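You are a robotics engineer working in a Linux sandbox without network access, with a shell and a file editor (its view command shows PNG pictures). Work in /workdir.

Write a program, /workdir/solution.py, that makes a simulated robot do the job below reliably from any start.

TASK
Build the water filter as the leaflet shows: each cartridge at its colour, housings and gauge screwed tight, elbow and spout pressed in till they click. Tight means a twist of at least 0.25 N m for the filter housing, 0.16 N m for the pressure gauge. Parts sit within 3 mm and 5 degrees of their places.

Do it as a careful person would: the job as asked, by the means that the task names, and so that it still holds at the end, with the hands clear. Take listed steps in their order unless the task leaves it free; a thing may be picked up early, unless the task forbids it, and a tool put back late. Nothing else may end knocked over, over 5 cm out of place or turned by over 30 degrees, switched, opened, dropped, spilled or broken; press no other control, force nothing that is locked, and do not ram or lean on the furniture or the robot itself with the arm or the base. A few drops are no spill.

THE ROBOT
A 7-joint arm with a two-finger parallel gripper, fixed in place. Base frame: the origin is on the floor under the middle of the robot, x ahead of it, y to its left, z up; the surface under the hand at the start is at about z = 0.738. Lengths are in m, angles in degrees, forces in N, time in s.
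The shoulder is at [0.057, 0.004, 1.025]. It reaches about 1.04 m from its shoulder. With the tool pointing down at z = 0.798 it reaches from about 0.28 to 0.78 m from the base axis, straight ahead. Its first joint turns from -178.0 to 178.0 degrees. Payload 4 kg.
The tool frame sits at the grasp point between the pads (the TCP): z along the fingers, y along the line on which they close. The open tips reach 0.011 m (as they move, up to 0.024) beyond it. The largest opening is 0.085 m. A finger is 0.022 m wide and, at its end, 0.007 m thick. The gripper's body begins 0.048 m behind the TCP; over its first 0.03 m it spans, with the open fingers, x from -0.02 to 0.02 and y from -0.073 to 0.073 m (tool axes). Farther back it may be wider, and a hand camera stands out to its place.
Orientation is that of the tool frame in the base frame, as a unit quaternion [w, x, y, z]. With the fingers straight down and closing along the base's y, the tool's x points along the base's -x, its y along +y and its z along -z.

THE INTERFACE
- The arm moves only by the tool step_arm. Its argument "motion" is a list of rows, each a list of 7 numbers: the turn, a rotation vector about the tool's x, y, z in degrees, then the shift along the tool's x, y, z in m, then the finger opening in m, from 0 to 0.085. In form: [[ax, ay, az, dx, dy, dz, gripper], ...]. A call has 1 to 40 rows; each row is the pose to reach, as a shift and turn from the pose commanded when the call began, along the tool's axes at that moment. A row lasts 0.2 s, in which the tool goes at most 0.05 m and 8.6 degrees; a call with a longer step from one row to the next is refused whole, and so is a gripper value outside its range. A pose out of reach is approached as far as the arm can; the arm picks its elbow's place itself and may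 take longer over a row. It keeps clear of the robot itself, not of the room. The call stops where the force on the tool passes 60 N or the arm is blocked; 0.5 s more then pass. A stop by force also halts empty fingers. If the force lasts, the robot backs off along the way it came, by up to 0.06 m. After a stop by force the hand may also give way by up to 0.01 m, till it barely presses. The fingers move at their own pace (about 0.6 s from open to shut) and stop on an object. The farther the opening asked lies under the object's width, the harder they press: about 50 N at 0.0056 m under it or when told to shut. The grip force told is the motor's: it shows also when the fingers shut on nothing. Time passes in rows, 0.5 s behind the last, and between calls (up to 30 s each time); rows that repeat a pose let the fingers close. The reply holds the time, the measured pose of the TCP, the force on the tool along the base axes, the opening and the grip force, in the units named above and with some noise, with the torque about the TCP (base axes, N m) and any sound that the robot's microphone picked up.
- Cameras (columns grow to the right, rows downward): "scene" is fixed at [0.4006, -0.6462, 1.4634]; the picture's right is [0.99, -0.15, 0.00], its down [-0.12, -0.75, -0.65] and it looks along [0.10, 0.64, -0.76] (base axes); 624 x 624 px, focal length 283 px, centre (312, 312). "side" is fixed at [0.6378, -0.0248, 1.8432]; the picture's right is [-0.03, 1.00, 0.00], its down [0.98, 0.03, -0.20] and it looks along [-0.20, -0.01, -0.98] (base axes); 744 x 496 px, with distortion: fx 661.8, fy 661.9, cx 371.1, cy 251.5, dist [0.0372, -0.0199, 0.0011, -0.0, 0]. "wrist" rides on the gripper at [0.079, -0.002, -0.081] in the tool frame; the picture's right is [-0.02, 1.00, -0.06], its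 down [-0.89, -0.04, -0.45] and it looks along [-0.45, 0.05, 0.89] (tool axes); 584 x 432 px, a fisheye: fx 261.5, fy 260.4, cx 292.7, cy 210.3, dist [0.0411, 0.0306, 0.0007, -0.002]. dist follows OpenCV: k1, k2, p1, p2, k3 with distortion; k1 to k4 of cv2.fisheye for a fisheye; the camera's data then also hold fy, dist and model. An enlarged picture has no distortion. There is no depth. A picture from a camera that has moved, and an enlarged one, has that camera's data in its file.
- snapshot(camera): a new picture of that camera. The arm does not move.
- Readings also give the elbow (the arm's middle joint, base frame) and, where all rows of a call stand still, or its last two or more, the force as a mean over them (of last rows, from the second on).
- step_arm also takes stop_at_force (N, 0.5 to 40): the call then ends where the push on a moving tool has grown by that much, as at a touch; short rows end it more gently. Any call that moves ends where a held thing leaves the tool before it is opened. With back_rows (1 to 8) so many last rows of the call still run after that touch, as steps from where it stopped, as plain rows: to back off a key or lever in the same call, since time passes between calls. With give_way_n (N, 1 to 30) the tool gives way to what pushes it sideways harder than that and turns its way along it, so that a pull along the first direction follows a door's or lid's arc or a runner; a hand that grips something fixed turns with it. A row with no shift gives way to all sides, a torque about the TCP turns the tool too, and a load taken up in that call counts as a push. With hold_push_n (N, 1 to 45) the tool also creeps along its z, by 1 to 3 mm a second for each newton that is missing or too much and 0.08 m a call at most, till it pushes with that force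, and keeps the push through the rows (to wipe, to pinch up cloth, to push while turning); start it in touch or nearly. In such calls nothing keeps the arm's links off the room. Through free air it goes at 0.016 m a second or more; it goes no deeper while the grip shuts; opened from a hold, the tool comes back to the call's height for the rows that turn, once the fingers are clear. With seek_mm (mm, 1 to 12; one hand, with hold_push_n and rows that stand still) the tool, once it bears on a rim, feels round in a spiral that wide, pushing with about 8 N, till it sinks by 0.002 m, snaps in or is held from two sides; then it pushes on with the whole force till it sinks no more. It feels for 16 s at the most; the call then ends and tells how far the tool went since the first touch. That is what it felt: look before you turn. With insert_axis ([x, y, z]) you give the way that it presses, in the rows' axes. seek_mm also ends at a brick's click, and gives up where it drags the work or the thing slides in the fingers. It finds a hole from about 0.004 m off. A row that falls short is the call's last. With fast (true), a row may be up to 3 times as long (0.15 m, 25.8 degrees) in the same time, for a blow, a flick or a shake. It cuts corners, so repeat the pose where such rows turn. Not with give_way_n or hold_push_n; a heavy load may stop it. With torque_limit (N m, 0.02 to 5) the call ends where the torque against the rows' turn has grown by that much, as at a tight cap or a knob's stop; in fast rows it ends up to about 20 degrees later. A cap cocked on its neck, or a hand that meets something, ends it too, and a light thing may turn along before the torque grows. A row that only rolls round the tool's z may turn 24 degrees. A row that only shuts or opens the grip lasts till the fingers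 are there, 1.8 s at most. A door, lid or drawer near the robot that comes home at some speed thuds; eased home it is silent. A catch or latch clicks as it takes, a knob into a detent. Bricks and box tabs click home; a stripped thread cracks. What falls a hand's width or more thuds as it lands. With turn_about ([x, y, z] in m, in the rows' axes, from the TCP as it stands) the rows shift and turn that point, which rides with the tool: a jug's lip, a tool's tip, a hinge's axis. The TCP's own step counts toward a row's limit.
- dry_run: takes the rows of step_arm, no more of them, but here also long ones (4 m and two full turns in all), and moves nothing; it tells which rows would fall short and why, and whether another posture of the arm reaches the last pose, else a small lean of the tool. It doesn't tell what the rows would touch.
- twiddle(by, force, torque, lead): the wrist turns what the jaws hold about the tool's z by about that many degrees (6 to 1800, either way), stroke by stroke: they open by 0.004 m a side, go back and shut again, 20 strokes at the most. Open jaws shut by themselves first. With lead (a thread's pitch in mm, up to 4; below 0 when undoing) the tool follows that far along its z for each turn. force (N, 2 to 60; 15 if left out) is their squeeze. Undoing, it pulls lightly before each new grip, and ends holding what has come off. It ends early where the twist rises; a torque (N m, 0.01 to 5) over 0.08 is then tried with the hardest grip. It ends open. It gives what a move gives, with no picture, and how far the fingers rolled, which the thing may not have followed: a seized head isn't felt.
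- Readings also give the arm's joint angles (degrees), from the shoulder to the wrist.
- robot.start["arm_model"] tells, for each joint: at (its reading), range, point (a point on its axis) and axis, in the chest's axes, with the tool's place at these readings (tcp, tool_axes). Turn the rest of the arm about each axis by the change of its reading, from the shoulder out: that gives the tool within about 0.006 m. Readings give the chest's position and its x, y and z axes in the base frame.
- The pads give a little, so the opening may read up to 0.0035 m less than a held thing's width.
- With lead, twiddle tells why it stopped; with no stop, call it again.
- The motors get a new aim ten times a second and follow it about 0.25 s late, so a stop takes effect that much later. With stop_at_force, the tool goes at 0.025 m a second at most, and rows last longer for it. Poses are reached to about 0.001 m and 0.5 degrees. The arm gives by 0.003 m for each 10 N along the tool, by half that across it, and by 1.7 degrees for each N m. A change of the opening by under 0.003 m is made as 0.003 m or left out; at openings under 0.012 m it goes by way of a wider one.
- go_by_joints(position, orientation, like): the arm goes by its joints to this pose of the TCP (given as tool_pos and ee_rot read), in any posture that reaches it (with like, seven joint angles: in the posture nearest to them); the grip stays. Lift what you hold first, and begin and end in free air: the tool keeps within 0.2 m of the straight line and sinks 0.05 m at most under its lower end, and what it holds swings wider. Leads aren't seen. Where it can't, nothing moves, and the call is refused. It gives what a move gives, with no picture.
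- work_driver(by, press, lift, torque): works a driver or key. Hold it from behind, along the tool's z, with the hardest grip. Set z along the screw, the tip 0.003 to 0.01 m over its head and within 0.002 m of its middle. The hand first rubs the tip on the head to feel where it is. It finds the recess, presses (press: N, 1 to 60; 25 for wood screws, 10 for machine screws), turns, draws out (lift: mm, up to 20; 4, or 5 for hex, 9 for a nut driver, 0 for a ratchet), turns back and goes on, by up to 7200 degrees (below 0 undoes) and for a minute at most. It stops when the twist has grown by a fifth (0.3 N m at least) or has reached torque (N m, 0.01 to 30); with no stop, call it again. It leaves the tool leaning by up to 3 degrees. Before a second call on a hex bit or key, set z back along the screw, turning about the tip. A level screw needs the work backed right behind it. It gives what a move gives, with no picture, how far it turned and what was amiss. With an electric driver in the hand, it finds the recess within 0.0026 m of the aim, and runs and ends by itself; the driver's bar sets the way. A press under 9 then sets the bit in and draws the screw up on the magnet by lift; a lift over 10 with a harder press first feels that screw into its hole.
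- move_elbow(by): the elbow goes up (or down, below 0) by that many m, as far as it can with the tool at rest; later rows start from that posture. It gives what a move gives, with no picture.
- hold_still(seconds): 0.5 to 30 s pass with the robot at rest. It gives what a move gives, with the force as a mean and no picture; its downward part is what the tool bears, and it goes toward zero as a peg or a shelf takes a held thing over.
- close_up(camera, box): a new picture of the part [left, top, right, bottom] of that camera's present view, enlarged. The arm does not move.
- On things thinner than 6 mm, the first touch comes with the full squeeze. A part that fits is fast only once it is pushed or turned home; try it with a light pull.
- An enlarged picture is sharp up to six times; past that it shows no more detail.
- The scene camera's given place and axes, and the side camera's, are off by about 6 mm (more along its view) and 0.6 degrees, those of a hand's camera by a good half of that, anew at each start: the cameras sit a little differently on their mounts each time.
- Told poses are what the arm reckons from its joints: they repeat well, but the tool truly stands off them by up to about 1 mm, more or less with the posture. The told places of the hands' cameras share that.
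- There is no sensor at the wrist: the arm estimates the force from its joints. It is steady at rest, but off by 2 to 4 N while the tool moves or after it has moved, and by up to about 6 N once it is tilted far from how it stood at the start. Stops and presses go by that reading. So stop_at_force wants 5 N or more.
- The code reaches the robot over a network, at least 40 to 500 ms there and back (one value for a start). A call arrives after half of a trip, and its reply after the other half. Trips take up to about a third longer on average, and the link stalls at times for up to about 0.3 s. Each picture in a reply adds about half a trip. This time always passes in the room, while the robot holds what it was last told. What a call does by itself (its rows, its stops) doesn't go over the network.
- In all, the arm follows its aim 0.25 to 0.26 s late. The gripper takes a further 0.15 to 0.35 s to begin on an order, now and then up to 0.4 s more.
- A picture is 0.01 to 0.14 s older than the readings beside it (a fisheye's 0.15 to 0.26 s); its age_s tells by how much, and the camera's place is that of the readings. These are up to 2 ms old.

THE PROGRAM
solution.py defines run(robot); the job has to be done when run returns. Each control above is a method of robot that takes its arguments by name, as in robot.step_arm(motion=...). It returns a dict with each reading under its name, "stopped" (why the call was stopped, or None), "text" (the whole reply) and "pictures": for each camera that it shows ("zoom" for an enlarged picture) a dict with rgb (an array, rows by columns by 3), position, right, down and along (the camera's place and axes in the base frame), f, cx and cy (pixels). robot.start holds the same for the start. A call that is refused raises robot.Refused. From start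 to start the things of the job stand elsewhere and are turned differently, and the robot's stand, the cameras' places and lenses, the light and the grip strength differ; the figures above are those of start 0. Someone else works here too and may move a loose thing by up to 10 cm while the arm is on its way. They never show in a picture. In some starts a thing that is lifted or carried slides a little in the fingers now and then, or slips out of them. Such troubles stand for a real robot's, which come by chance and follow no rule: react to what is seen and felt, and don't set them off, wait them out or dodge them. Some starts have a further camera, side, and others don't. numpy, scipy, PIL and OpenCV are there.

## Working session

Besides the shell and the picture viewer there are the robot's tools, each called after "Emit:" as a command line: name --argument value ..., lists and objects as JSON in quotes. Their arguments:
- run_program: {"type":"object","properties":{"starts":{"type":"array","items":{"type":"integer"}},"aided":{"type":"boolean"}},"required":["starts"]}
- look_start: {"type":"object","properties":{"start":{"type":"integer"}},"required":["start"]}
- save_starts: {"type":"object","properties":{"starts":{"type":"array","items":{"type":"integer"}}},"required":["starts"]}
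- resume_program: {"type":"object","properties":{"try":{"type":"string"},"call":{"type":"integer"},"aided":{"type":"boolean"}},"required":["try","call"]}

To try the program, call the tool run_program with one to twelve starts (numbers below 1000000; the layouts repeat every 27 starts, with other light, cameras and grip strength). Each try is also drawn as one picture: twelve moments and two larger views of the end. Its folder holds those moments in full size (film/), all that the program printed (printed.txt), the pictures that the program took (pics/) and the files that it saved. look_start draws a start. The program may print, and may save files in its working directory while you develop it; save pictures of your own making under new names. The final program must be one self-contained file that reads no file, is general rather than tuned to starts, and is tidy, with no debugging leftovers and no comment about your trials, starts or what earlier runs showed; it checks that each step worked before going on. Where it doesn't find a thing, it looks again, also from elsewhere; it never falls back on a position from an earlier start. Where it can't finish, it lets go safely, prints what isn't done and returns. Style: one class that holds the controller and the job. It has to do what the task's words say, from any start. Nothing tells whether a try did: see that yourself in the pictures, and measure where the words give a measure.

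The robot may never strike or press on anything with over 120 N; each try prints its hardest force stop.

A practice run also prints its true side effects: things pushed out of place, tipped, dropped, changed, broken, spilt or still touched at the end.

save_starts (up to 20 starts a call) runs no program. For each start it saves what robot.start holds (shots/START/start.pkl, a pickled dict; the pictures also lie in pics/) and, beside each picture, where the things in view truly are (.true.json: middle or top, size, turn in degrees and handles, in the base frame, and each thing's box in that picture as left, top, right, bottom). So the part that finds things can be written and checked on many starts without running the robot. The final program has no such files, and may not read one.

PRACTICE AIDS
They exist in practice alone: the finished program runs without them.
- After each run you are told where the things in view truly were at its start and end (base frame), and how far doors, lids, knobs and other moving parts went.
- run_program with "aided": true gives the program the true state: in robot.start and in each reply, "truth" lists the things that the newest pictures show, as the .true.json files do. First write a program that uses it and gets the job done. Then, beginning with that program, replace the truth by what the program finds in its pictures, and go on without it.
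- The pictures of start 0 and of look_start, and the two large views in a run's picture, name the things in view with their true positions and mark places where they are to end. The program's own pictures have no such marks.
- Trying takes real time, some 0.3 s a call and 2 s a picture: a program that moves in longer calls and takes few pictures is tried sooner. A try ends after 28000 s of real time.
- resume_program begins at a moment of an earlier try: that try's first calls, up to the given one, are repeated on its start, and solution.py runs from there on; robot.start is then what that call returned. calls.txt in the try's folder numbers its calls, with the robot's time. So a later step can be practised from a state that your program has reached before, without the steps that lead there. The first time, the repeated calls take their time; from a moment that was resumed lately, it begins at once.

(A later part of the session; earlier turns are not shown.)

```bash
cd /workdir && cat src/c_plan.py && cat dev/e17.py && cat dev/wd.py
```

```text
# ---------------------------------------------------------------------------------------------- reaching

UPPER_ARM, FOREARM, WRIST_TO_TCP = 0.4208, 0.3144, 0.3097
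JOINT_LIMITS = np.array([(-93, 93), (-10, 120), (-65, 65), (14, 140), (-166, 166), (-112, 112), (-166, 166)])
LEVERS = np.array([3, 3, 2, 2, 1.5, 1.5, 0.5])  # roughly how far each joint moves the hand, one against the other
HAND_DOWN = turn(Y, 180)
ROOMY = 0.03
WORK_RADIUS = 0.85  # farther from the shoulder than this, there may be walls and things that aren't modelled


def pinch(leans, contact, past, width, bearings=None, across=Y):
    """A kind of grip, in the part's frame and in mm.

    The fingers close `across` the part at the point `contact`, where it has that `width`, and their tips reach `past`
    it. The hand may lean about the closing line, and stand at the `bearings` round the part's axis (None for any).
    """
    frame = turn(unit(np.cross(Y, across)), angle(Y, across))
    return [Record(frame=frame @ turn(Y, lean), contact=np.array(contact), past=past, width=width, bearings=bearings,
                   cost=min(angle(across, Y) / 10, 1.5)) for lean in leans]


GRIPS = {
    "ring": [grip for tilt in (0, -25, 25) for grip in pinch([0], (0, 25.5, 2), 1.8, 7, across=turn(X, tilt)[:3, 1])],
    "cartridge": pinch(range(0, 91, 15), 85 * Z, 9, 37) + pinch((105, 120, 135), 50 * Z, 9, 37),
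    "housing": pinch([0], 105 * Z, 12, 53.6) + pinch((20, 35, 45, 60, 75, 90), 92 * Z, 10, 53.6)
    + pinch((105, 120, 135), 55 * Z, 10, 53.6),
    "gauge": pinch((0, 180), 31 * Z, 5, 40) + pinch(range(15, 91, 15), 31 * Z, 7, 40)
    + pinch([120], 24 * Z, 6.5, 40) + pinch((135, 150), 21.5 * Z, 10.5, 40),
    "elbow": pinch(range(-30, 31, 15), (4, 0, 33), 8, 17.5, range(-22, 23, 11))
    + pinch([45], 11 * Z, 0, 17.5) + pinch([60], 14.5 * Z, 2.5, 17.5) + pinch((75, 90), 16.5 * Z, 5, 17.5)
    + pinch(range(60, 136, 15), 22 * Z, 4, 17.5)
    + [grip for x in (-5, 0, 6) for grip in pinch((-9, 9, 171, 189), (x, 0, 22.3), 6, 44.6, [0], across=Z)]
    + [grip for z in (29, 34.5, 40) for grip in pinch((-90, 90), (-11.5, 0, z), 6, 40.7, [0], across=X)],
    "spout": pinch((0, 25), 124 * Z, 10, 9, (-90, 90)) + pinch([50], 95 * Z, 8, 9)
    + pinch([45], 38 * Z, 0, 18) + pinch([60], 40 * Z, 3, 18) + pinch((90, 120), 42 * Z, 5, 18),
}


def tool_pose(joints):
    a, b, c, d, e, f, g = joints
    return (shift(SHOULDER) @ turn(Z, a) @ turn(Y, b) @ turn(Z, -c) @ shift(UPPER_ARM * Z) @ turn(Y, d) @ turn(Z, -e)
            @ shift(FOREARM * Z) @ turn(Y, f) @ turn(Z, 180 - g) @ shift(WRIST_TO_TCP * Z))


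def postures(tool):
    """Joint angles, with the elbow up or nearly so, that put the tool at a pose."""
    wrist = apply(tool, -WRIST_TO_TCP * Z) - SHOULDER
    span, along = norm(wrist), unit(wrist)
    if not 0.2 < span < UPPER_ARM + FOREARM:
        return []
    foot = (span ** 2 + UPPER_ARM ** 2 - FOREARM ** 2) / (2 * span)
    rise = np.sqrt(UPPER_ARM ** 2 - foot ** 2) * unit(Z - along * along[2])
    found = []
    for swivel in (0, -25, 25):
        elbow = foot * along + apply(turn(along, swivel), rise)
        a, b, d = heading(elbow), angle(elbow, Z), angle(elbow, wrist - elbow)
        upper = turn(Z, a) @ turn(Y, b)
        c = heading(upper[:3, :3].T @ (wrist - elbow))
        hand = (upper @ turn(Z, c) @ turn(Y, d))[:3, :3].T @ tool[:3, :3]
        found += [(a, b, -c, d, -heading(side * hand[:, 2]), side * angle(hand[:, 2], Z), heading(side * hand[2]))
                  for side in (1, -1)]
    return [joints for joints in np.array(found) if np.all((JOINT_LIMITS[:, 0] < joints) & (joints < JOINT_LIMITS[:, 1]))]


def strain(joints):
    """How awkward a posture is: elbow swung aside, wrist twisted, joints near their limits."""
    margins = abs(JOINT_LIMITS - joints[:, None]).min(1)
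    return abs(joints) @ (0, 0, 0.015, 0, 0.003, 0, 0.002) + np.exp(-margins / 8).sum()


def follow(joints, poses):
    """The postures that carry on from one through nearby poses, as far as there are any."""
    chain = [joints]
    for pose in poses:
        nearest = min(postures(pose), key=lambda other: norm(other - chain[-1]), default=None)
        if nearest is None or abs(nearest - chain[-1]).max() > 45:
            break
        chain.append(nearest)
    return chain[1:]


def easiest_posture(poses):
    """The posture at the first pose from which the others are reached most easily, and its strain."""
    chains = [[joints, *follow(joints, poses[1:])] for joints in postures(poses[0])]
    return min(((chain[0], max(map(strain, chain))) for chain in chains if len(chain) == len(poses)),
               key=lambda option: option[1], default=(None, np.inf))


def raised(joints, height):
    """A posture like this one with the tool higher up; where the arm is too short for that, the shoulder lifts it."""
    if height <= 0:
        return joints
    straight_up = follow(joints, [shift(part * Z) @ tool_pose(joints) for part in (height / 2, height)])
    return straight_up[1] if len(straight_up) == 2 else raised(joints, height - 0.04) - (0, 3, 0, 0, 0, 0, 0)


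def halfway(start, end):
    """A posture about midway between two, in which the wrist isn't stretched straight."""
    return max((start + share * (end - start) for share in (0.5, 0.35, 0.65)), key=lambda joints: min(abs(joints[5]), 20))


def hops(start, end):
    """Cuts a move by the joints into pieces in which the tool neither dips nor swings wide."""
    track = np.array([tool_pose(joints)[:3, 3] for joints in np.linspace(start, end, 9)])
    dip = track[[0, -1], 2].min() - track[:, 2].min()
    if dip < 0.02 and norm(track - np.linspace(track[0], track[-1], 9)).max() < 0.13:
        return [end]
    return hops(start, halfway(start, end)) + hops(halfway(start, end), end)


def waypoints(start, goal):
    """Postures that a path may lead through, each with a toll: over the ends, drawn in, and scattered round the ends."""
    middle, dice = halfway(start, goal), np.random.default_rng(0)
    points = [(np.r_[middle[0], shoulder, 0, 100, middle[4:]], 100 - shoulder) for shoulder in (32, 12)]
    for end in (start, goal):
        points += [(raised(end, height), 100 * height) for height in (0.05, 0.1, 0.16, 0.23, 0.32)]
        points += [(joints, 30) for joints in follow(end, [tool_pose(end) @ shift(-0.06 * Z)])]
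        points += [((end + spread * dice.normal((0, -1, 0, 0, 0, 0, 0))).clip(*JOINT_LIMITS.T), 150)
                   for spread in np.geomspace(2, 30, 25)]
    return points


def find_path(start, goal, is_clear):
    """The legs of the shortest chain of postures that are all clear, or None; legs are only tested when they are wanted."""
    passable = [(joints, toll) for joints, toll in waypoints(start, goal) if is_clear(joints, joints)]
    nodes, tolls = map(np.array, zip((start, 1), (goal, 1), *passable))
    lengths = norm((nodes - nodes[:, None]) * LEVERS / 3) + tolls
    while True:
        before, chain = dijkstra(lengths, indices=0, return_predecessors=True)[1], [1]
        if before[1] < 0:
            return None
        while chain[0]:
            chain.insert(0, before[chain[0]])
        blocked = next(((a, b) for a, b in zip(chain, chain[1:]) if not is_clear(nodes[a], nodes[b])), None)
        if blocked is None:
            return list(zip(nodes[chain], nodes[chain[1:]]))
        lengths[blocked] = np.inf


def outreach(spheres, poses):
    """How far from the shoulder's upright axis the spheres get."""
    return max((norm((apply(pose, spheres[:, :3]) - SHOULDER)[:, :2]) + spheres[:, 3]).max() for pose in poses)


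def pad_points(gap):
    """Points on both finger pads, in the tool frame."""
    ys = [side * (gap / 2 / MM + depth) for side in (1, -1) for depth in (0, 7.5)]
    return box((-11, -5.5, 0, 5.5, 11), ys, tip_reach(gap) / MM - np.arange(0, 38, 6)) * MM


def hand_spheres(gap, camera):
    """The hand, its camera and the wrist as rows of x, y, z and radius in the tool frame."""
    half, tip = gap / 2 / MM, tip_reach(gap) / MM
    joint = (half + 26, tip - 50)
    links = [(8, np.linspace((half + 6, tip - 34), joint, 3)), (8, np.linspace(joint, (61, -75), 5)),
             (8, np.linspace((62, -85), (35, -90), 3)), (14, np.linspace((half + 8, tip - 46), (13, -80), 4))]
    fingers = [(front * x, side * y, z, 8) for x, line in links for y, z in line for front in (1, -1) for side in (1, -1)]
    body = [(0, 15, -78, 24), (0, -15, -78, 24), (0, 0, -112, 44), (0, 0, -140, 46), (0, 0, -310, 60),
            *[(0, 0, z, 52) for z in range(-175, -300, -30)], *[(68, y, -147, 24) for y in (-30, 0, 30)],
            (55, 0, -110, 22), (*camera / MM, 30)]
    return np.vstack([np.pad(pad_points(gap), ((0, 0), (0, 1))), np.array(fingers + body) * MM])


def clearances(spheres, poses, obstacles, table):
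    """The least distance of the spheres, at each pose (columns), from the table and each obstacle (rows)."""
    points = np.array([apply(pose, spheres[:, :3]) for pose in poses])
    radii = np.broadcast_to(spheres[:, 3], points.shape[:2])
    rows = [(points[..., 2] - radii - table).min(1)]
    for thing in obstacles:
        room = (abs(apply(inverse(thing.pose), points) - thing.shape.middle) - thing.shape.half).max(-1) - radii
        near = room < ROOMY
        if near.any():
            room[near] = distance_to(thing, points[near]) - radii[near]
        rows.append(room.min(1))
    return np.minimum(rows, ROOMY)


def crowding(spheres, poses, obstacles, table):
    """A cost that grows as the spheres come near things and is infinite where they touch."""
    room = clearances(spheres, poses, obstacles, table).min(1)
    return np.inf if room.min() < 0.3 * MM else 2 * np.exp(-room[1:] / 0.005).sum()


def grips_on(part, table):
    """All ways to take the part, each with the tool's pose in the part's frame."""
    upward = heading(part.pose[2, :3])
    for (index, style), roll in product(enumerate(GRIPS[part.kind]), (0, 180)):
        width = style.width * MM * part.scale
        for bearing in style.bearings or upward + np.arange(0, 360, 15):
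            local = (turn(Z, bearing) @ shift(style.contact * MM * part.scale) @ style.frame @ HAND_DOWN @ turn(Z, roll)
                     @ shift((style.past * MM - tip_reach(width)) * Z))
            tool = part.pose @ local
            if tool[2, 2] < -0.2 and abs(tool[2, 1]) < 0.2 + 0.4 * (part.kind == "ring"):
                too_deep = max(0, table + 0.8 * MM - apply(tool, pad_points(width))[:, 2].min()) / -tool[2, 2]
                if too_deep < 4 * MM:
                    yield Record(local=local @ shift(-too_deep * Z), width=width, family=(index, roll),
                                 cost=style.cost + too_deep / 0.005)


def hides_own_foot(part, eye):
    """Whether, from an eye in the part's frame, its foot lies behind the rest of it."""
    if part.kind == "spout":
        return angle(eye[:2], -Y[:2]) < 25
    return part.kind in ("cartridge", "housing") and norm(eye[:2]) < 0.055


def slant(tool):
    """A cost for the tool's lean from straight down."""
    return (angle(tool[:3, 2], -Z) / 60) ** 2
# one part of each kind in DROPS is dropped on purpose somewhere on its way
DEV.rng=None;DEV.done=set()
_travel=Dev.travel;_next=Dev.mount_next
def travel(s,goal):
    DEV.rng=DEV.rng or np.random.default_rng(int(abs(s.robot.start['tool_pos'][0])*1e5))
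    k=s.held and s.held.kind
    if k in DROPS and k not in DEV.done and DEV.rng.random()<1/len(s.open_seats(k)):
        DEV.done.add(k);Q=[s.joints];s.swing=Q.append;_travel(s,goal);del s.swing
        L=np.cumsum([abs(b-a).max()+25 for a,b in zip(Q,Q[1:])]);u=DEV.rng.random()*L[-1];n=np.searchsorted(L,u);f=1-(L[n]-u)/np.diff(np.r_[0,L])[n]
        for q in Q[1:n+1]+[Q[n]+f*(Q[n+1]-Q[n])]: s.swing(q)
        log('DROP',k,'at',(middle_of(s.load())-s.table*Z)*1e3,'tilt',round(angle(s.load().pose[:3,2],Z)))
        s.held=None;s.set_fingers(s.gap+.02);s.pause();s.set_fingers(0);raise RuntimeError('dropped on purpose')
    _travel(s,goal)
def mount_next(s,kind):
    if len(s.failed_grips)>=4: log('GIVE UP',kind);x=s.open_seats(kind)[0];s.seats=[y for y in s.seats if y is not x];return
    _next(s,kind)
Dev.travel=travel;Dev.mount_next=mount_next
from dv import *
exec(compile(open('/workdir/src/d_job.py').read(),'/workdir/src/d_job.py','exec'))
def W(s):
    j=FilterBuilder.__new__(FilterBuilder);vars(j).update(pickle.load(open(f'/workdir/dev/world{s}.pkl','rb')))
    for t in [j.base]+j.things: t.shape=make_thing(t.kind,t.pose,t.scale).shape
    j.failed_grips=[];j.mirages=[];j.held=None
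    return j
def why(j,p):
    print(p.kind,'at',(middle_of(p)*1e3).astype(int),'r',round(norm((middle_of(p)-SHOULDER)[:2]),2),'tilt',round(angle(p.pose[:3,2],Z)),'axis rel',round(wrap(heading(p.pose[:,2])-heading(middle_of(p)-SHOULDER))),'low',round((apply(p.pose,p.shape.cloud)[:,2].min()-j.table)*1e3,1),
      [(o.kind,int(distance_to(o,apply(p.pose,p.shape.skin)).min()*1e3)) for o in j.obstacles(but=p) if distance_to(o,apply(p.pose,p.shape.skin)).min()<.1])
    G=[j.plan_take(p,g) for g in grips_on(p,j.table)];seat=j.seat_for(p);SB=j.side_berths(p)
    for lean in sorted({g.family[0] for g in G}):
        H=[g for g in G if g.family[0]==lean];ok=[g for g in H if g.cost<np.inf]
        print('  ',lean,len(H),'reach',sum(g.joints is not None for g in H),'ok',len(ok),[(g.family[1],round(g.cost,1),round(j.plan_put(p,g.local,g.width,[j.seat_berth(seat)]).cost,1),round(j.plan_put(p,g.local,g.width,SB).cost,1)) for g in sorted(ok,key=lambda g:g.cost)[:2]],end='')
        R=[g for g in H if g.joints is not None]
        if R and not ok:
            O=j.obstacles(but=p)+[p];C=[clearances(j.hand(g.width+.007),[g.tool@shift(-b*Z) for b in (0,.012,.025,.045)],O,j.table).min(1) for g in R];c=max(C,key=min)
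            print([(n,round(x*1e3,1)) for n,x in zip(['table']+[o.kind for o in O],c) if x<.002],end='')
        print()
def plot(j,name='/tmp/a.png'):
    im=np.full((560,700,3),255,np.uint8)
    for t in sorted(j.obstacles(),key=lambda t:middle_of(t)[2]):
        for c in t.shape.corners:
            P=apply(t.pose,c);cv2.polylines(im,[cv2.convexHull(np.c_[420-P[:,1]*520,570-P[:,0]*520].astype(np.int32))],True,{'elbow':(0,0,255),'gauge':(255,0,0)}.get(t.kind,(0,0,0)))
    return im
def rundir(s): return sorted(glob.glob((f'/workdir/runs/*_start{s}' if '_' not in str(s) else f'/workdir/runs/{s}')+'/dev.pkl'))[-1][:-8]
def fits(s): return pickle.load(open(rundir(s)+'/dev.pkl','rb'))[1]
def unslim(t,seats=()):
    x=make_thing(*t)
    if x.kind=='base':
        size=MM*x.scale;x.shape=make_shape(SHAPES['base']+[(None,apply(p,c*size)/size) for k,p in seats if p is not None for _,c in SHAPES[k]],x.scale)
    return x
def state(s,tag,k=-1):
    d=[f for f in fits(s) if f['tag']==tag][k];j=W(4);T=[unslim(t,d['seats']) for t in d['things']];j.base,j.things=T[0],T[1:]
    for x,(k,p) in zip(j.seats,d['seats']): x.part=p
    j.camera,j.table,j.table_area,j.reading=d['camera'],d['table'],d['area'],d['reading'];return j
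def fitrec(s,i):
    import json
    f=[f for f in fits(s) if f.get('i')==i][0];P=sorted(glob.glob(rundir(s)+'/pics/*.png'),key=lambda p:int(p.split('/')[-1].split('_')[0]));P=[p for p in P if '/000_' not in p];views=[]
    for n,pose,tool,gap in f['views']:
        d=json.load(open(P[n-1][:-4]+'.json'));d['rgb']=cv2.imread(P[n-1])[...,::-1].copy();v=make_view(d,tool,gap,np.eye(4));v=make_view(d,tool,gap,inverse(v.pose)@pose);v.raw=d;v.tool=tool;v.gap=gap;views.append(v)
    return Record(views=views,before=unslim(f['before'],f['seats']),after=unslim(f['after'],f['seats']),others=[unslim(o,f['seats']) for o in f['others']],truth=f['truth'])
def survey(s,k):
    import json
    f=[f for f in fits(s) if f['tag']=='prestock'][k];j=state(s,'prestock',k);P=sorted(glob.glob(rundir(s)+'/pics/*.png'),key=lambda p:int(p.split('/')[-1].split('_')[0]));P=[p for p in P if '/000_' not in p];views=[]
    for n,pose,tool,gap in f['views']:
        d=json.load(open(P[n-1][:-4]+'.json'));d['rgb']=cv2.imread(P[n-1])[...,::-1].copy();v=make_view(d,tool,gap,np.eye(4));v=make_view(d,tool,gap,inverse(v.pose)@pose);v.raw=d;v.tool=tool;v.gap=gap;views.append(v)
    return j,views,{x['name']:x for x in f['truth']}
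def remeasure(r):
    v=r.views[0];b=r.before
    class J(FilterBuilder):
        tool=v.tool;gap=v.gap
        def picture(s,*a): return v
        def obstacles(s): return []
    j=J.__new__(J);j.held=changed(b,pose=inverse(v.tool)@b.pose);j.measure_load();return j.load()
def sc(v,t): return round(fit([v],t,(1,)*6,()).score,2)
```

```bash
cd /workdir && cat src/b_vision.py && cat dev/tail.py
```

```text
# ---------------------------------------------------------------------------------------------- seeing

def project(view, points):
    local = (np.asarray(points) - view.pose[:3, 3]) @ view.pose[:3, :3]
    if view.fisheye is None:
        plane = local[..., :2] / np.maximum(local[..., 2:], 0.005)
    else:
        off_axis = np.arctan2(norm(local[..., :2]), local[..., 2]).clip(0, 1.6)[..., None]
        plane = unit(local[..., :2]) * off_axis * np.polyval([*view.fisheye[::-1], 1], off_axis ** 2)
    return plane * view.focal + view.centre


def make_view(picture, tool, gap, mount):
    """A picture of the wrist camera with its corrected pose and a mask of what the gripper leaves free."""
    told = shift(picture["position"])
    told[:3, :3] = np.transpose([picture["right"], picture["down"], picture["along"]])
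    rgb = cv2.GaussianBlur(picture["rgb"].astype(np.float32) / 255, (0, 0), 0.8)
    total = rgb.sum(2) + 0.12
    blue = 2 * (rgb[..., 2] - rgb[..., 0]) / total
    view = Record(pose=told @ mount, focal=np.array([picture["f"], picture.get("fy", picture["f"])]),
                  centre=np.array([picture["cx"], picture["cy"]]) - 0.5,
                  fisheye=picture["dist"] if picture.get("model") == "fisheye" else None,
                  channels={"rgb": rgb, "light": rgb.mean(2), "blue": blue, "navy": blue - 0.2 * np.log(total),
                            "red": 2 * (rgb[..., 0] + rgb[..., 2] - 2 * rgb[..., 1]) / total})
    rows, columns = np.indices(total.shape)
    free = np.ones(total.shape, np.float32)
    if view.fisheye is not None:
        free[np.hypot(columns - view.centre[0], rows - view.centre[1]) > 1.15 * view.focal[0]] = 0
    for corners in finger_solids(gap):
        cv2.fillConvexPoly(free, cv2.convexHull(project(view, apply(tool, corners)).astype(np.int32)), 0)
    view.free = cv2.erode(free, np.ones((9, 9)), borderValue=0)
    return view


def sample(image, pixels, method=cv2.INTER_LINEAR):
    """The image's values at an array of pixel positions."""
    grid = pixels.astype(np.float32)
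    return cv2.remap(image, grid, None, method) if grid.ndim == 3 else cv2.remap(image, grid[None], None, method)[0]


def pixel_size(view, point):
    return norm(point - view.pose[:3, 3]) / view.focal[0]


def walk_outline(corners, flat, spacing):
    """Evenly spaced points on a solid's outline in a projection `flat`, and the outward normals there."""
    first = cv2.convexHull(flat.astype(np.float32), returnPoints=False)[:, 0]
    second = np.roll(first, -1)
    sides = flat[second] - flat[first]
    marks = np.r_[0, np.cumsum(norm(sides) + 1e-9)]
    count = int(np.clip(marks[-1] / spacing, 6, 200))
    steps = (np.arange(count) + 0.5) * marks[-1] / count
    side = np.searchsorted(marks, steps) - 1
    share = ((steps - marks[side]) / np.diff(marks)[side])[:, None]
    return corners[first[side]] * (1 - share) + corners[second[side]] * share, unit(sides[side, ::-1] * (1, -1))


def outline(thing, flatten, eye, spacing):
    """Points of the thing (own frame) where its outline shows from an eye, their normals and materials."""
    shape, eye = thing.shape, apply(inverse(thing.pose), eye)
    pieces = [(*walk_outline(corners, flatten(apply(thing.pose, corners)), spacing), index)
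              for index, corners in enumerate(shape.corners)
              if shape.materials[index] and (np.ptp(corners[:, 2]) or abs(unit(eye - corners[0])[2]) > 0.3)]
    points, normals = (np.vstack([piece[k] for piece in pieces]) for k in (0, 1))
    owner = np.concatenate([np.full(len(piece[0]), piece[2]) for piece in pieces])[:, None]
    materials = np.array(shape.materials, str)
    leaves = pierce(shape, points, eye, -0.5 * MM)
    tones = np.where(np.isin(materials, BLUES), "blue", materials)
    hides = (leaves > MM) | (np.isfinite(leaves) & (tones[owner] == tones))
    shown = ~(hides & (owner != np.arange(len(materials)))).any(1) | (thing.kind == "ring")
    return points[shown], normals[shown], materials[owner[shown, 0]]


def is_hidden(points, eye, things, blue=False):
    """Which points lie behind one of the things, or are blue and lie before a blue piece of one."""
    hidden = np.zeros(len(points), bool)
    for thing in things:
        if (norm(np.cross(middle_of(thing) - points, unit(eye - points))) < thing.shape.radius).any():
            back = inverse(thing.pose)
            leaves = pierce(thing.shape, apply(back, points), apply(back, eye), 0.5 * MM)
            hidden |= (leaves > 3 * MM).any(1) | blue & np.isfinite(leaves[:, np.isin(thing.shape.materials, BLUES)]).any(1)
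    return hidden


def match_edges(view, thing, reach, others):
    """Looks for the picture's edges within `reach` (m) of the thing's outline."""
    eye, size = view.pose[:3, 3], pixel_size(view, middle_of(thing))
    points, normals, materials = outline(thing, lambda world: project(view, world), eye, max(3, 1.5 * MM / size))
    world = apply(thing.pose, points)
    pixels = project(view, world)
    shown = (sample(view.free, pixels) > 0.99) & ~is_hidden(world, eye, others, np.isin(materials, BLUES))
    if shown.sum() < 6:
        return None
    points, normals, materials, pixels = points[shown], normals[shown], materials[shown], pixels[shown]
    span = min(max(reach / size, 2), 60)
    offsets = np.arange(-np.ceil(span) - 1, np.ceil(span) + 1.1, 0.5)
    steps = np.zeros((len(points), len(offsets) - 2))
    for material in set(materials):
        channel, sign = EDGES.get(material, ANY_EDGE)
        mine = materials == material
        lines = pixels[mine, None] + offsets[:, None] * normals[mine, None]
        profile = sample(view.channels[channel], lines, cv2.INTER_CUBIC)
        fall = profile[:, :-2] - profile[:, 2:]
        steps[mine] = (sign * fall if sign else norm(fall)) * sample(view.free, lines)[:, 1:-1]
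    before, here, after, offsets = steps[:, :-2], steps[:, 1:-1], steps[:, 2:], offsets[2:-2]
    peaks = np.where((here >= before) & (here >= after), here, 0).clip(0)
    best = (np.arange(len(points)), np.argmax(np.sqrt(peaks) * np.exp(-0.5 * (offsets / span) ** 2), 1))
    bend = np.minimum(before[best] - 2 * here[best] + after[best], -1e-6)
    found = offsets[best[1]] + 0.25 * np.clip((before[best] - after[best]) / bend, -2, 2)
    return Record(view=view, points=points, normals=normals, materials=materials, size=size, span=span, offset=found,
                  target=(pixels * normals).sum(1) + found, strength=peaks[best] ** 2 / (peaks[best] ** 2 + 0.015 ** 2))


def agreement(view_matches):
    """From 0 to 1: how much of the outline lies on clear edges, with every material given its say."""
    if not view_matches:
        return 0.0
    hits = np.concatenate([m.strength * np.exp(-0.5 * (m.offset / max(0.6, 0.5 * MM / m.size)) ** 2)
                           for m in view_matches])
    materials = np.concatenate([m.materials for m in view_matches])
    groups = [hits[materials == material] for material in set(materials)]
    weights = [np.sqrt(len(group)) for group in groups]
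    return float(np.average([group.mean() for group in groups], weights=weights) * len(hits) / (len(hits) + 5))


def fit(views, thing, slack, reaches, others=(), pivot=None, calibrate=False):
    """Moves the thing until its outline lies on the edges in all views.

    `slack` is how far it may be off (mm, degrees) along and about the axes of the pose `pivot`, or else the room's
    axes through its middle. `reaches` is how far edges are looked for in each round (mm).
    With `calibrate`, its scale and the camera's seat on the hand are fitted too.
    """
    sigma = np.r_[np.multiply(slack[:3], MM), slack[3:], calibrate * np.array([0.04, 4 * MM, 4 * MM, 9 * MM, .4, .4, .4])]
    basis = np.diag(sigma)[sigma > 0]
    pivot = shift(middle_of(thing)) if pivot is None else pivot
    in_pivot = inverse(pivot) @ thing.pose

    def unpack(state):
        values = state @ basis
        return (pivot @ shift(values[:3]) @ turn(values[3:6], 1) @ in_pivot, thing.scale * (1 + values[6]),
                shift(values[7:10]) @ turn(values[10:], 1))

    def match(state, reach):
        pose, scale, mount = unpack(state)
        moved = make_thing(thing.kind, pose, scale) if calibrate else changed(thing, pose=pose)
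        pairs = [(view, match_edges(changed(view, pose=view.pose @ mount), moved, reach * MM, others)) for view in views]
        return changed(moved, mount=mount), [changed(m, view=view, points=m.points / scale) for view, m in pairs if m]

    def misfit(state, matches):
        pose, scale, mount = unpack(state)
        return np.concatenate([(project(changed(m.view, pose=m.view.pose @ mount), apply(pose, m.points * scale))
                                * m.normals).sum(1) - m.target for m in matches])

    state, eye = np.zeros(len(basis)), np.eye(len(basis))
    for reach in reaches:
        matches = match(state, reach)[1]
        if not matches:
            break
        trust = np.concatenate([m.strength / max(1.0, 0.6 * MM / m.size) ** 2 * min(1, 30 / len(m.points)) for m in matches])
        spans = np.concatenate([np.full(len(m.points), m.span) for m in matches])
        errors = misfit(state, matches)
        slopes = np.array([misfit(state + 0.001 * step, matches) - errors for step in eye]).T / 0.001
        change = np.zeros(len(basis))
        for width in (1, 1, 0.6, 0.6, 0.4, 0.4, 0.4, 0.4):
            weights = trust / (1 + ((errors + slopes @ change) / (width * spans)) ** 2) ** 2
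            change = -np.linalg.solve(slopes.T @ (slopes * weights[:, None]) + eye, slopes.T @ (weights * errors) + state)
        state = state + change
    fitted, matches = match(state, 1.5)
    return changed(fitted, score=agreement(matches), matches=matches)


def make_map(views, low, high, cell):
    """A piece of the table, seen from above; its layers of edges are made when they are asked for."""
    return Record(views=views, low=np.array(low[:2]), cell=cell, layers={},
                  size=(np.ceil(np.subtract(high, low)[:2] / cell / 4) * 4).astype(int))


def edge_layer(chart, height, channel):
    """The edges on which the views agree at one height, as complex numbers that hold their directions."""
    if (height, channel) not in chart.layers:
        xs, ys = np.meshgrid(*[low + (np.arange(0, size, 4) + 1.5) * chart.cell for low, size in zip(chart.low, chart.size)])
        points = np.dstack([xs, ys, np.full_like(xs, height)])
        edges, weights = 0, 0.02
        for view in chart.views:
            pixels = cv2.resize(project(view, points).astype(np.float32), None, fx=4, fy=4)
            steep = cv2.resize(unit(view.pose[:3, 3] - points)[..., 2].astype(np.float32), None, fx=4, fy=4)
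            weight = cv2.erode(sample(view.free, pixels), np.ones((3, 3))) * steep ** 6
            blur = 0.35 * chart.cell / pixel_size(view, points.mean((0, 1)))
            flat = sample(cv2.GaussianBlur(view.channels[channel], (0, 0), blur), pixels)
            slope = (cv2.Sobel(flat, -1, 1, 0) + 1j * cv2.Sobel(flat, -1, 0, 1)) / 8
            if channel == "rgb":
                slope = (slope ** 2).sum(2)
                edges = edges + weight * slope / (abs(slope) + 0.04 ** 2)
            else:
                edges = edges - weight * slope / np.hypot(abs(slope), 0.05)
            weights = weights + weight
        chart.layers[height, channel] = (edges / weights).astype(np.complex64)
    return chart.layers[height, channel]


def propose(chart, thing, count, others=()):
    """Slides and turns the thing's outline from above over the map; gives it at the places that match best."""
    middle = middle_of(thing) * (1, 1, 0)
    thing = changed(thing, pose=shift(-middle) @ thing.pose)
    spacing = max(2, thing.shape.radius / chart.cell / 10)
    points, normals, materials = outline(thing, lambda world: world[:, :2] / (50 - world[:, 2:]) * 50 / chart.cell,
                                         50 * Z, spacing)
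    points = apply(thing.pose, points)
    spots, normals = points[:, :2] @ (1, 1j) / chart.cell, normals @ (1, 1j)
    border = int(abs(spots).max()) + 2
    keys = [(round(z / chart.cell / 2) * chart.cell * 2, EDGES_FROM_ABOVE.get(material, ANY_EDGE)[0])
            for z, material in zip(points[:, 2], materials)]
    layers = {key: np.pad(edge_layer(chart, *key), border) for key in set(keys)}
    layers = {key: (layer.real.copy(), layer.imag.copy()) for key, layer in layers.items()}
    signs = np.array([EDGES_FROM_ABOVE.get(material, ANY_EDGE)[1] for material in materials])
    shares = np.array([np.sum(materials == material) ** -0.5 for material in materials])
    width, height = chart.size
    best, best_yaw = np.zeros((2, height, width), np.float32)
    is_round = thing.kind in ROUND and abs(thing.pose[2, 2]) > 0.99
    for yaw in np.linspace(0, 360, 1 if is_round else int(2.5 * border), endpoint=False):
        spin = np.exp(1j * np.radians(yaw))
        wanted = np.where(signs, signs * normals * spin, (normals * spin) ** 2) * shares / shares.sum()
        total = np.zeros((height, width), np.float32)
        for key, spot, direction in zip(keys, np.round(spots * spin) + border * (1 + 1j), wanted):
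            window = np.s_[int(spot.imag):int(spot.imag) + height, int(spot.real):int(spot.real) + width]
            cv2.scaleAdd(layers[key][0][window], direction.real, total, total)
            cv2.scaleAdd(layers[key][1][window], direction.imag, total, total)
        best_yaw[total > best] = yaw
        best = np.maximum(best, total)
    rows, columns = np.nonzero((best == cv2.dilate(best, np.ones((5, 5)))) & (best > 0.1))
    peaks = (changed(thing, hint=float(score), pose=shift([*(chart.low + chart.cell * np.array([column, row])), 0])
                     @ turn(Z, best_yaw[row, column]) @ thing.pose)
             for score, row, column in sorted(zip(best[rows, columns], rows, columns), reverse=True))
    return list(islice((peak for peak in peaks if is_possible(peak, others)), count))


def is_possible(thing, others):
    """Whether the thing is within the work area and not inside another one."""
    offset = (middle_of(thing) - SHOULDER)[:2]
    if thing.kind == "leaflet" and angle(thing.pose[:2, 1], offset) > 70:
        return False
    cores = apply(thing.pose, [corners.mean(0) for corners in thing.shape.corners] + [thing.shape.middle])
    return 0.2 < norm(offset) < 1.05 and not any(
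        np.mean(distance_to(other, cores) < 0) > 0.3 or distance_to(thing, middle_of(other)) < 0
        for other in others if other.kind != "ring" or thing.kind == "ring")


def visibility(view, thing, others):
    """The share of a thing that neither the gripper nor other things hide in a view."""
    points = apply(thing.pose, thing.shape.skin[::5])
    return np.mean(sample(view.free, project(view, points)) * ~is_hidden(points, view.pose[:3, 3], others))


def best_views(views, thing, others, count=4):
    """The views that show the thing most fully and from nearest by."""
    return sorted(views, key=lambda view: -visibility(view, thing, others) ** 2 / pixel_size(view, middle_of(thing)))[:count]


def resting(kind, attitude, floor, scale):
    """The thing as it lies in an attitude on a level surface."""
    lowest = apply(attitude, make_thing(kind, attitude, scale).shape.cloud)[:, 2].min()
    return make_thing(kind, shift((floor - lowest) * Z) @ attitude, scale)


def attitudes(kind):
    """The ways in which a thing can lie on a level surface."""
    upright, lying, inverted = np.eye(4), turn(Y, 90), turn(Y, 180)
    return {"cartridge": [upright, lying], "housing": [upright, lying @ turn(Z, 45)],
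            "gauge": [upright, lying, turn(Y, 56), inverted],
            "elbow": [turn(X, 90 * side) @ turn(Z, 9 * side) for side in (1, -1)],
            "spout": [turn(Y, 92.5 * side) for side in (1, -1)]}.get(kind, [upright])


def odd_attitudes(kind):
    """Attitudes all round, for a thing that leans on another."""
    if kind in ROUND:
        return [turn(Y, tilt) for tilt in range(0, 91 if kind in ("ring", "cartridge") else 181, 15)]
    return [turn(Y, tilt) @ turn(Z, spin) for tilt in range(30, 151, 20) for spin in range(0, 360, 30)]


def settle(views, guesses, others):
    """Fits each guess in the views that show it best; gives the distinct results, the most credible first."""
    fitted = []
    for guess in guesses:
        chosen = best_views(views, guess, others)
        for spin in (0, 45, 90, 135) if guess.kind == "housing" else (0,):
            thing = fit(chosen, changed(guess, pose=guess.pose @ turn(Z, spin)), guess.slack, (7, 5, 3, 2, 1.5), others)
            thing.score *= min(1, np.mean([visibility(view, thing, others) for view in chosen[:2]]) / 0.25)
            fitted.append(thing)
    return distinct(sorted(fitted, key=doubt))


def doubt(thing):
    return -thing.score * np.sqrt(thing.hint)


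def distinct(things):
    """Leaves out the things that overlap one before them."""
    kept = []
    for thing in things:
        if is_possible(thing, kept) and all(norm(middle_of(thing) - middle_of(other)) > 0.03 for other in kept):
            kept.append(thing)
    return kept


def colour_at(views, points):
    """How warm and how light the pictures are at these points, measured against each picture as a whole."""
    def in_view(view):
        pixels = project(view, points)
        blue, light = (np.median(sample(view.channels[channel], pixels)) for channel in ("blue", "light"))
        return 2 * blue, np.log((light + 0.02) / np.median(view.channels["light"][view.free > 0]))
    return np.median([in_view(view) for view in views], axis=0)


def colour_of(views, part):
    return colour_at(views, apply(part.pose, 0.7 * part.shape.skin + 0.3 * part.shape.middle))


# ---- dev logging
import pickle,time,traceback
LOG=open('log.txt','w');OV=[];FITS=[];DEV=Record(truth=[],job=None,n=0)
np.set_printoptions(precision=1,suppress=True,linewidth=200,floatmode='fixed')
def log(*a): print(f"{DEV.job.reading['time_s']:6.1f}" if DEV.job else '',*a,file=LOG,flush=True)
class Spy:
    def __init__(s,r): s._r=r;s.start=r.start;s.Refused=r.Refused
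    def __getattr__(s,n):
        def f(**k):
            try: r=getattr(s._r,n)(**k)
            except s.Refused as e: log('   REFUSED',n,e,k.get('like') and np.array(k['like']));raise
            if r.get('truth') and n in('snapshot','close_up'): DEV.truth=r['truth']
            if n in('snapshot','close_up'): DEV.n+=1;DEV.raw=next(iter(r['pictures'].values()))
            elif n!='hold_still' or r.get('heard'):
                m=k.get('motion');o={a:b for a,b in k.items() if a not in('motion','position','orientation','like')}
                print(f"{r['time_s']:6.1f}     .{n[:4]}",(np.array(m[-1])*[1,1,1,1e3,1e3,1e3,1e3]) if m else np.array(r['joint angles']).astype(int),o or '','p',np.array(r['tool_pos'])*1e3,'F',np.array(r['force']),'Tz',r['torque'][2],'g',round(r['finger_gap']*1e3,1),'HEARD '+str(r['heard']) if r.get('heard') else '',('STOP '+r['stopped'][:60]) if r['stopped'] else '','SHORT' if 'out of reach' in r['text'] else '',file=LOG,flush=True)
            return r
        return f
_mv=make_view
def make_view(p,tool,gap,mount):
    v=_mv(p,tool,gap,mount);v.raw=p;v.n=DEV.n;v.tool=tool;v.gap=gap;v.truth=DEV.truth;return v
def terr(t):
    c=[x for x in DEV.truth if t.kind in x['name']]
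    if not c: return ''
    x=min(c,key=lambda x:norm(middle_of(t)-x['centre']));m=middle_of(t) if t.kind!='base' else apply(t.pose,Z*.0298*t.scale)
    return f"err {(m-x['centre'])*1e3} tilt {angle(t.pose[:3,2],Z):.1f}/{x['tilt']}"+(f" yaw {heading(t.pose[:,0]):.1f}/{x['yaw']}" if t.kind not in ROUND else '')
def overlay(view,t,others,text,crop=260):
    P=project(view,apply(t.pose,t.shape.skin)).clip(0,view.free.shape[::-1]);c=(P.min(0)+P.max(0))/2;h=max(np.ptp(P,axis=0).max()*.62,20);o=c-h;k=crop/(2*h)
    im=cv2.warpAffine(cv2.GaussianBlur(view.raw['rgb'],(0,0),max(.3,.35/k)),np.array([[k,0,-o[0]*k],[0,k,-o[1]*k]]),(crop,crop),flags=cv2.INTER_CUBIC)
    m=match_edges(view,t,.0015,others)
    if m:
        for p,off,s in zip(project(view,apply(t.pose,m.points)),m.offset,m.strength):
            cv2.circle(im,tuple(((p-o)*k*8).astype(int).tolist()),6,(0,255,0) if s*np.exp(-.5*(off/max(.6,.0005/m.size))**2)>.4 else (255,0,255),-1,cv2.LINE_AA,3)
    for w,col in((3,(0,0,0)),(1,(255,255,0))): cv2.putText(im,f'{len(OV)} {text}',(3,14),0,.45,col,w)
    OV.append(cv2.imencode('.jpg',im)[1]);return len(OV)-1
def slim(t): return (t.kind,t.pose.copy(),t.scale)
def rec(tag,views,before,after,others):
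    sc=fit(views,after,(1,1,1,1,1,1),(),others).score;d=inverse(before.pose)@after.pose
    i=[overlay(v,after,others,f'{tag} {sc:.2f}') for v in views][0]
    FITS.append(dict(i=i,tag=tag,views=[(v.n,v.pose,v.tool,v.gap) for v in views],before=slim(before),after=slim(after),others=[slim(o) for o in others],seats=[(s.kind,s.part) for s in DEV.job.seats],truth=DEV.truth))
    log(f'  #{i} {tag} {after.kind} sc {sc:.2f} moved',(middle_of(after)-middle_of(before))*1e3,rotation_vector(d),terr(after))
class Dev(FilterBuilder):
    def picture(s,*a,**k):
        s.lastview=super().picture(*a,**k);return s.lastview
    def glance(s,thing,*a,**k):
        b=changed(thing);ok=super().glance(thing,*a,**k);rec('refit' if ok else 'FAILED',[s.lastview],b,thing,s.obstacles(but=thing)+([s.load()] if s.held else []));return ok
    def measure_load(s,*a,**k):
        b=s.held.pose;r=super().measure_load(*a,**k);rec('load',[s.lastview],changed(s.held,pose=s.tool@b),s.load(),[]);return r
    def look_round(s,*a,**k):
        s.lastviews=super().look_round(*a,**k);return s.lastviews
    def examine(s,part):
        b=changed(part);s.lastviews=None;tag='NOTFOUND'
        try: super().examine(part);tag='exam'
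        finally: s.lastviews and rec(tag,s.lastviews,b,part,s.obstacles(but=part))
    def calibrate(s,v):
        super().calibrate(v);log('calibrate',len(v),f'{s.base.score:.2f} s {s.base.scale:.3f}',s.mount[:3,3]*1e3,rotation_vector(s.mount)*10,terr(s.base))
    def take_stock(s,views,*a,**k):
        s.dump('prestock');FITS[-1].update(views=[(v.n,v.pose,v.tool,v.gap) for v in views],truth=[x for v in views for x in v.truth])
        t=time.process_time();super().take_stock(views,*a,**k);log('stock',f'{time.process_time()-t:.0f}s',' '.join(f'{t.kind[:4]}:{t.hint:.2f}/{t.score:.2f}@{(middle_of(t)*1e3).astype(int)}t{angle(t.pose[:3,2],Z):.0f}' for t in s.things));s.dump('stock')
    def plan_transfer(s,part,berths):
        t=time.process_time();g=super().plan_transfer(part,berths);log(' plan',part.kind,len(berths),f'{g.cost:.1f}',(g.family,round(angle(g.local[:3,2],-Z))) if g.cost<np.inf else '',f'{time.process_time()-t:.1f}s');return g
    def plan_twist(s,part,turns):
        s.dump('twist');t=time.process_time();g=super().plan_twist(part,turns);log(' twist',part.kind,np.array(turns),f'{g.turn:.0f} cost {g.cost:.1f}',g.family,g.joints.astype(int),f'{time.process_time()-t:.1f}s');return g
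    def dump(s,tag): FITS.append(dict(tag=tag,t=s.reading['time_s'],things=[slim(t) for t in s.obstacles()],seats=[(x.kind,x.part) for x in s.seats],camera=s.camera,table=s.table,area=s.table_area,reading={k:v for k,v in s.reading.items() if k not in('pictures','truth')}))
    def confirm(s,part,seat):
        try: super().confirm(part,seat)
        finally: log('CONFIRM',part.kind,seat.at,{k:round(float(v),1) for k,v in vars(s.offset_from(seat,part)).items()},seat.part is not None)
    def attempt(s,action,*a):
        def f():
            try: action(*a)
            except (RuntimeError,s.robot.Refused):
                log('SETBACK',traceback.format_exc().splitlines()[-1],'<',' '.join(l.split()[-1] for l in traceback.format_exc().splitlines() if l.startswith('  File')));s.dump('setback')
                DEV.setbacks=getattr(DEV,'setbacks',0)+1
                if DEV.setbacks>MAXSET: raise SystemError('enough')
                raise
        return super().attempt(f)
    def odd_guesses(s,kind,chart,others):
        t=time.process_time();g=super().odd_guesses(kind,chart,others);log(' ODD',kind,chart.size,f'{time.process_time()-t:.0f}s');return g
    def seat_for(s,part):
        if part.kind=='cartridge' and part.colour is not getattr(DEV,'col',None): DEV.col=part.colour;log(' colour',part.colour*10,[x.colour*10 for x in s.open_seats('cartridge')])
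        return super().seat_for(part)
    def mount_next(s,kind):
        if kind==STOP: raise SystemError('stop')
        log('== next',kind);s.dump('next');super().mount_next(kind)
def run(robot):
    j=DEV.job=Dev(Spy(robot))
    j.seats=[x for i,x in enumerate(j.seats) if i not in SKIP]
    try: j.build()
    except SystemError as e: print(e)
    except Exception: log(traceback.format_exc());print(traceback.format_exc()[-600:])
    finally: pickle.dump((OV,FITS),open('dev.pkl','wb'));log('end cpu',round(time.process_time()))
```

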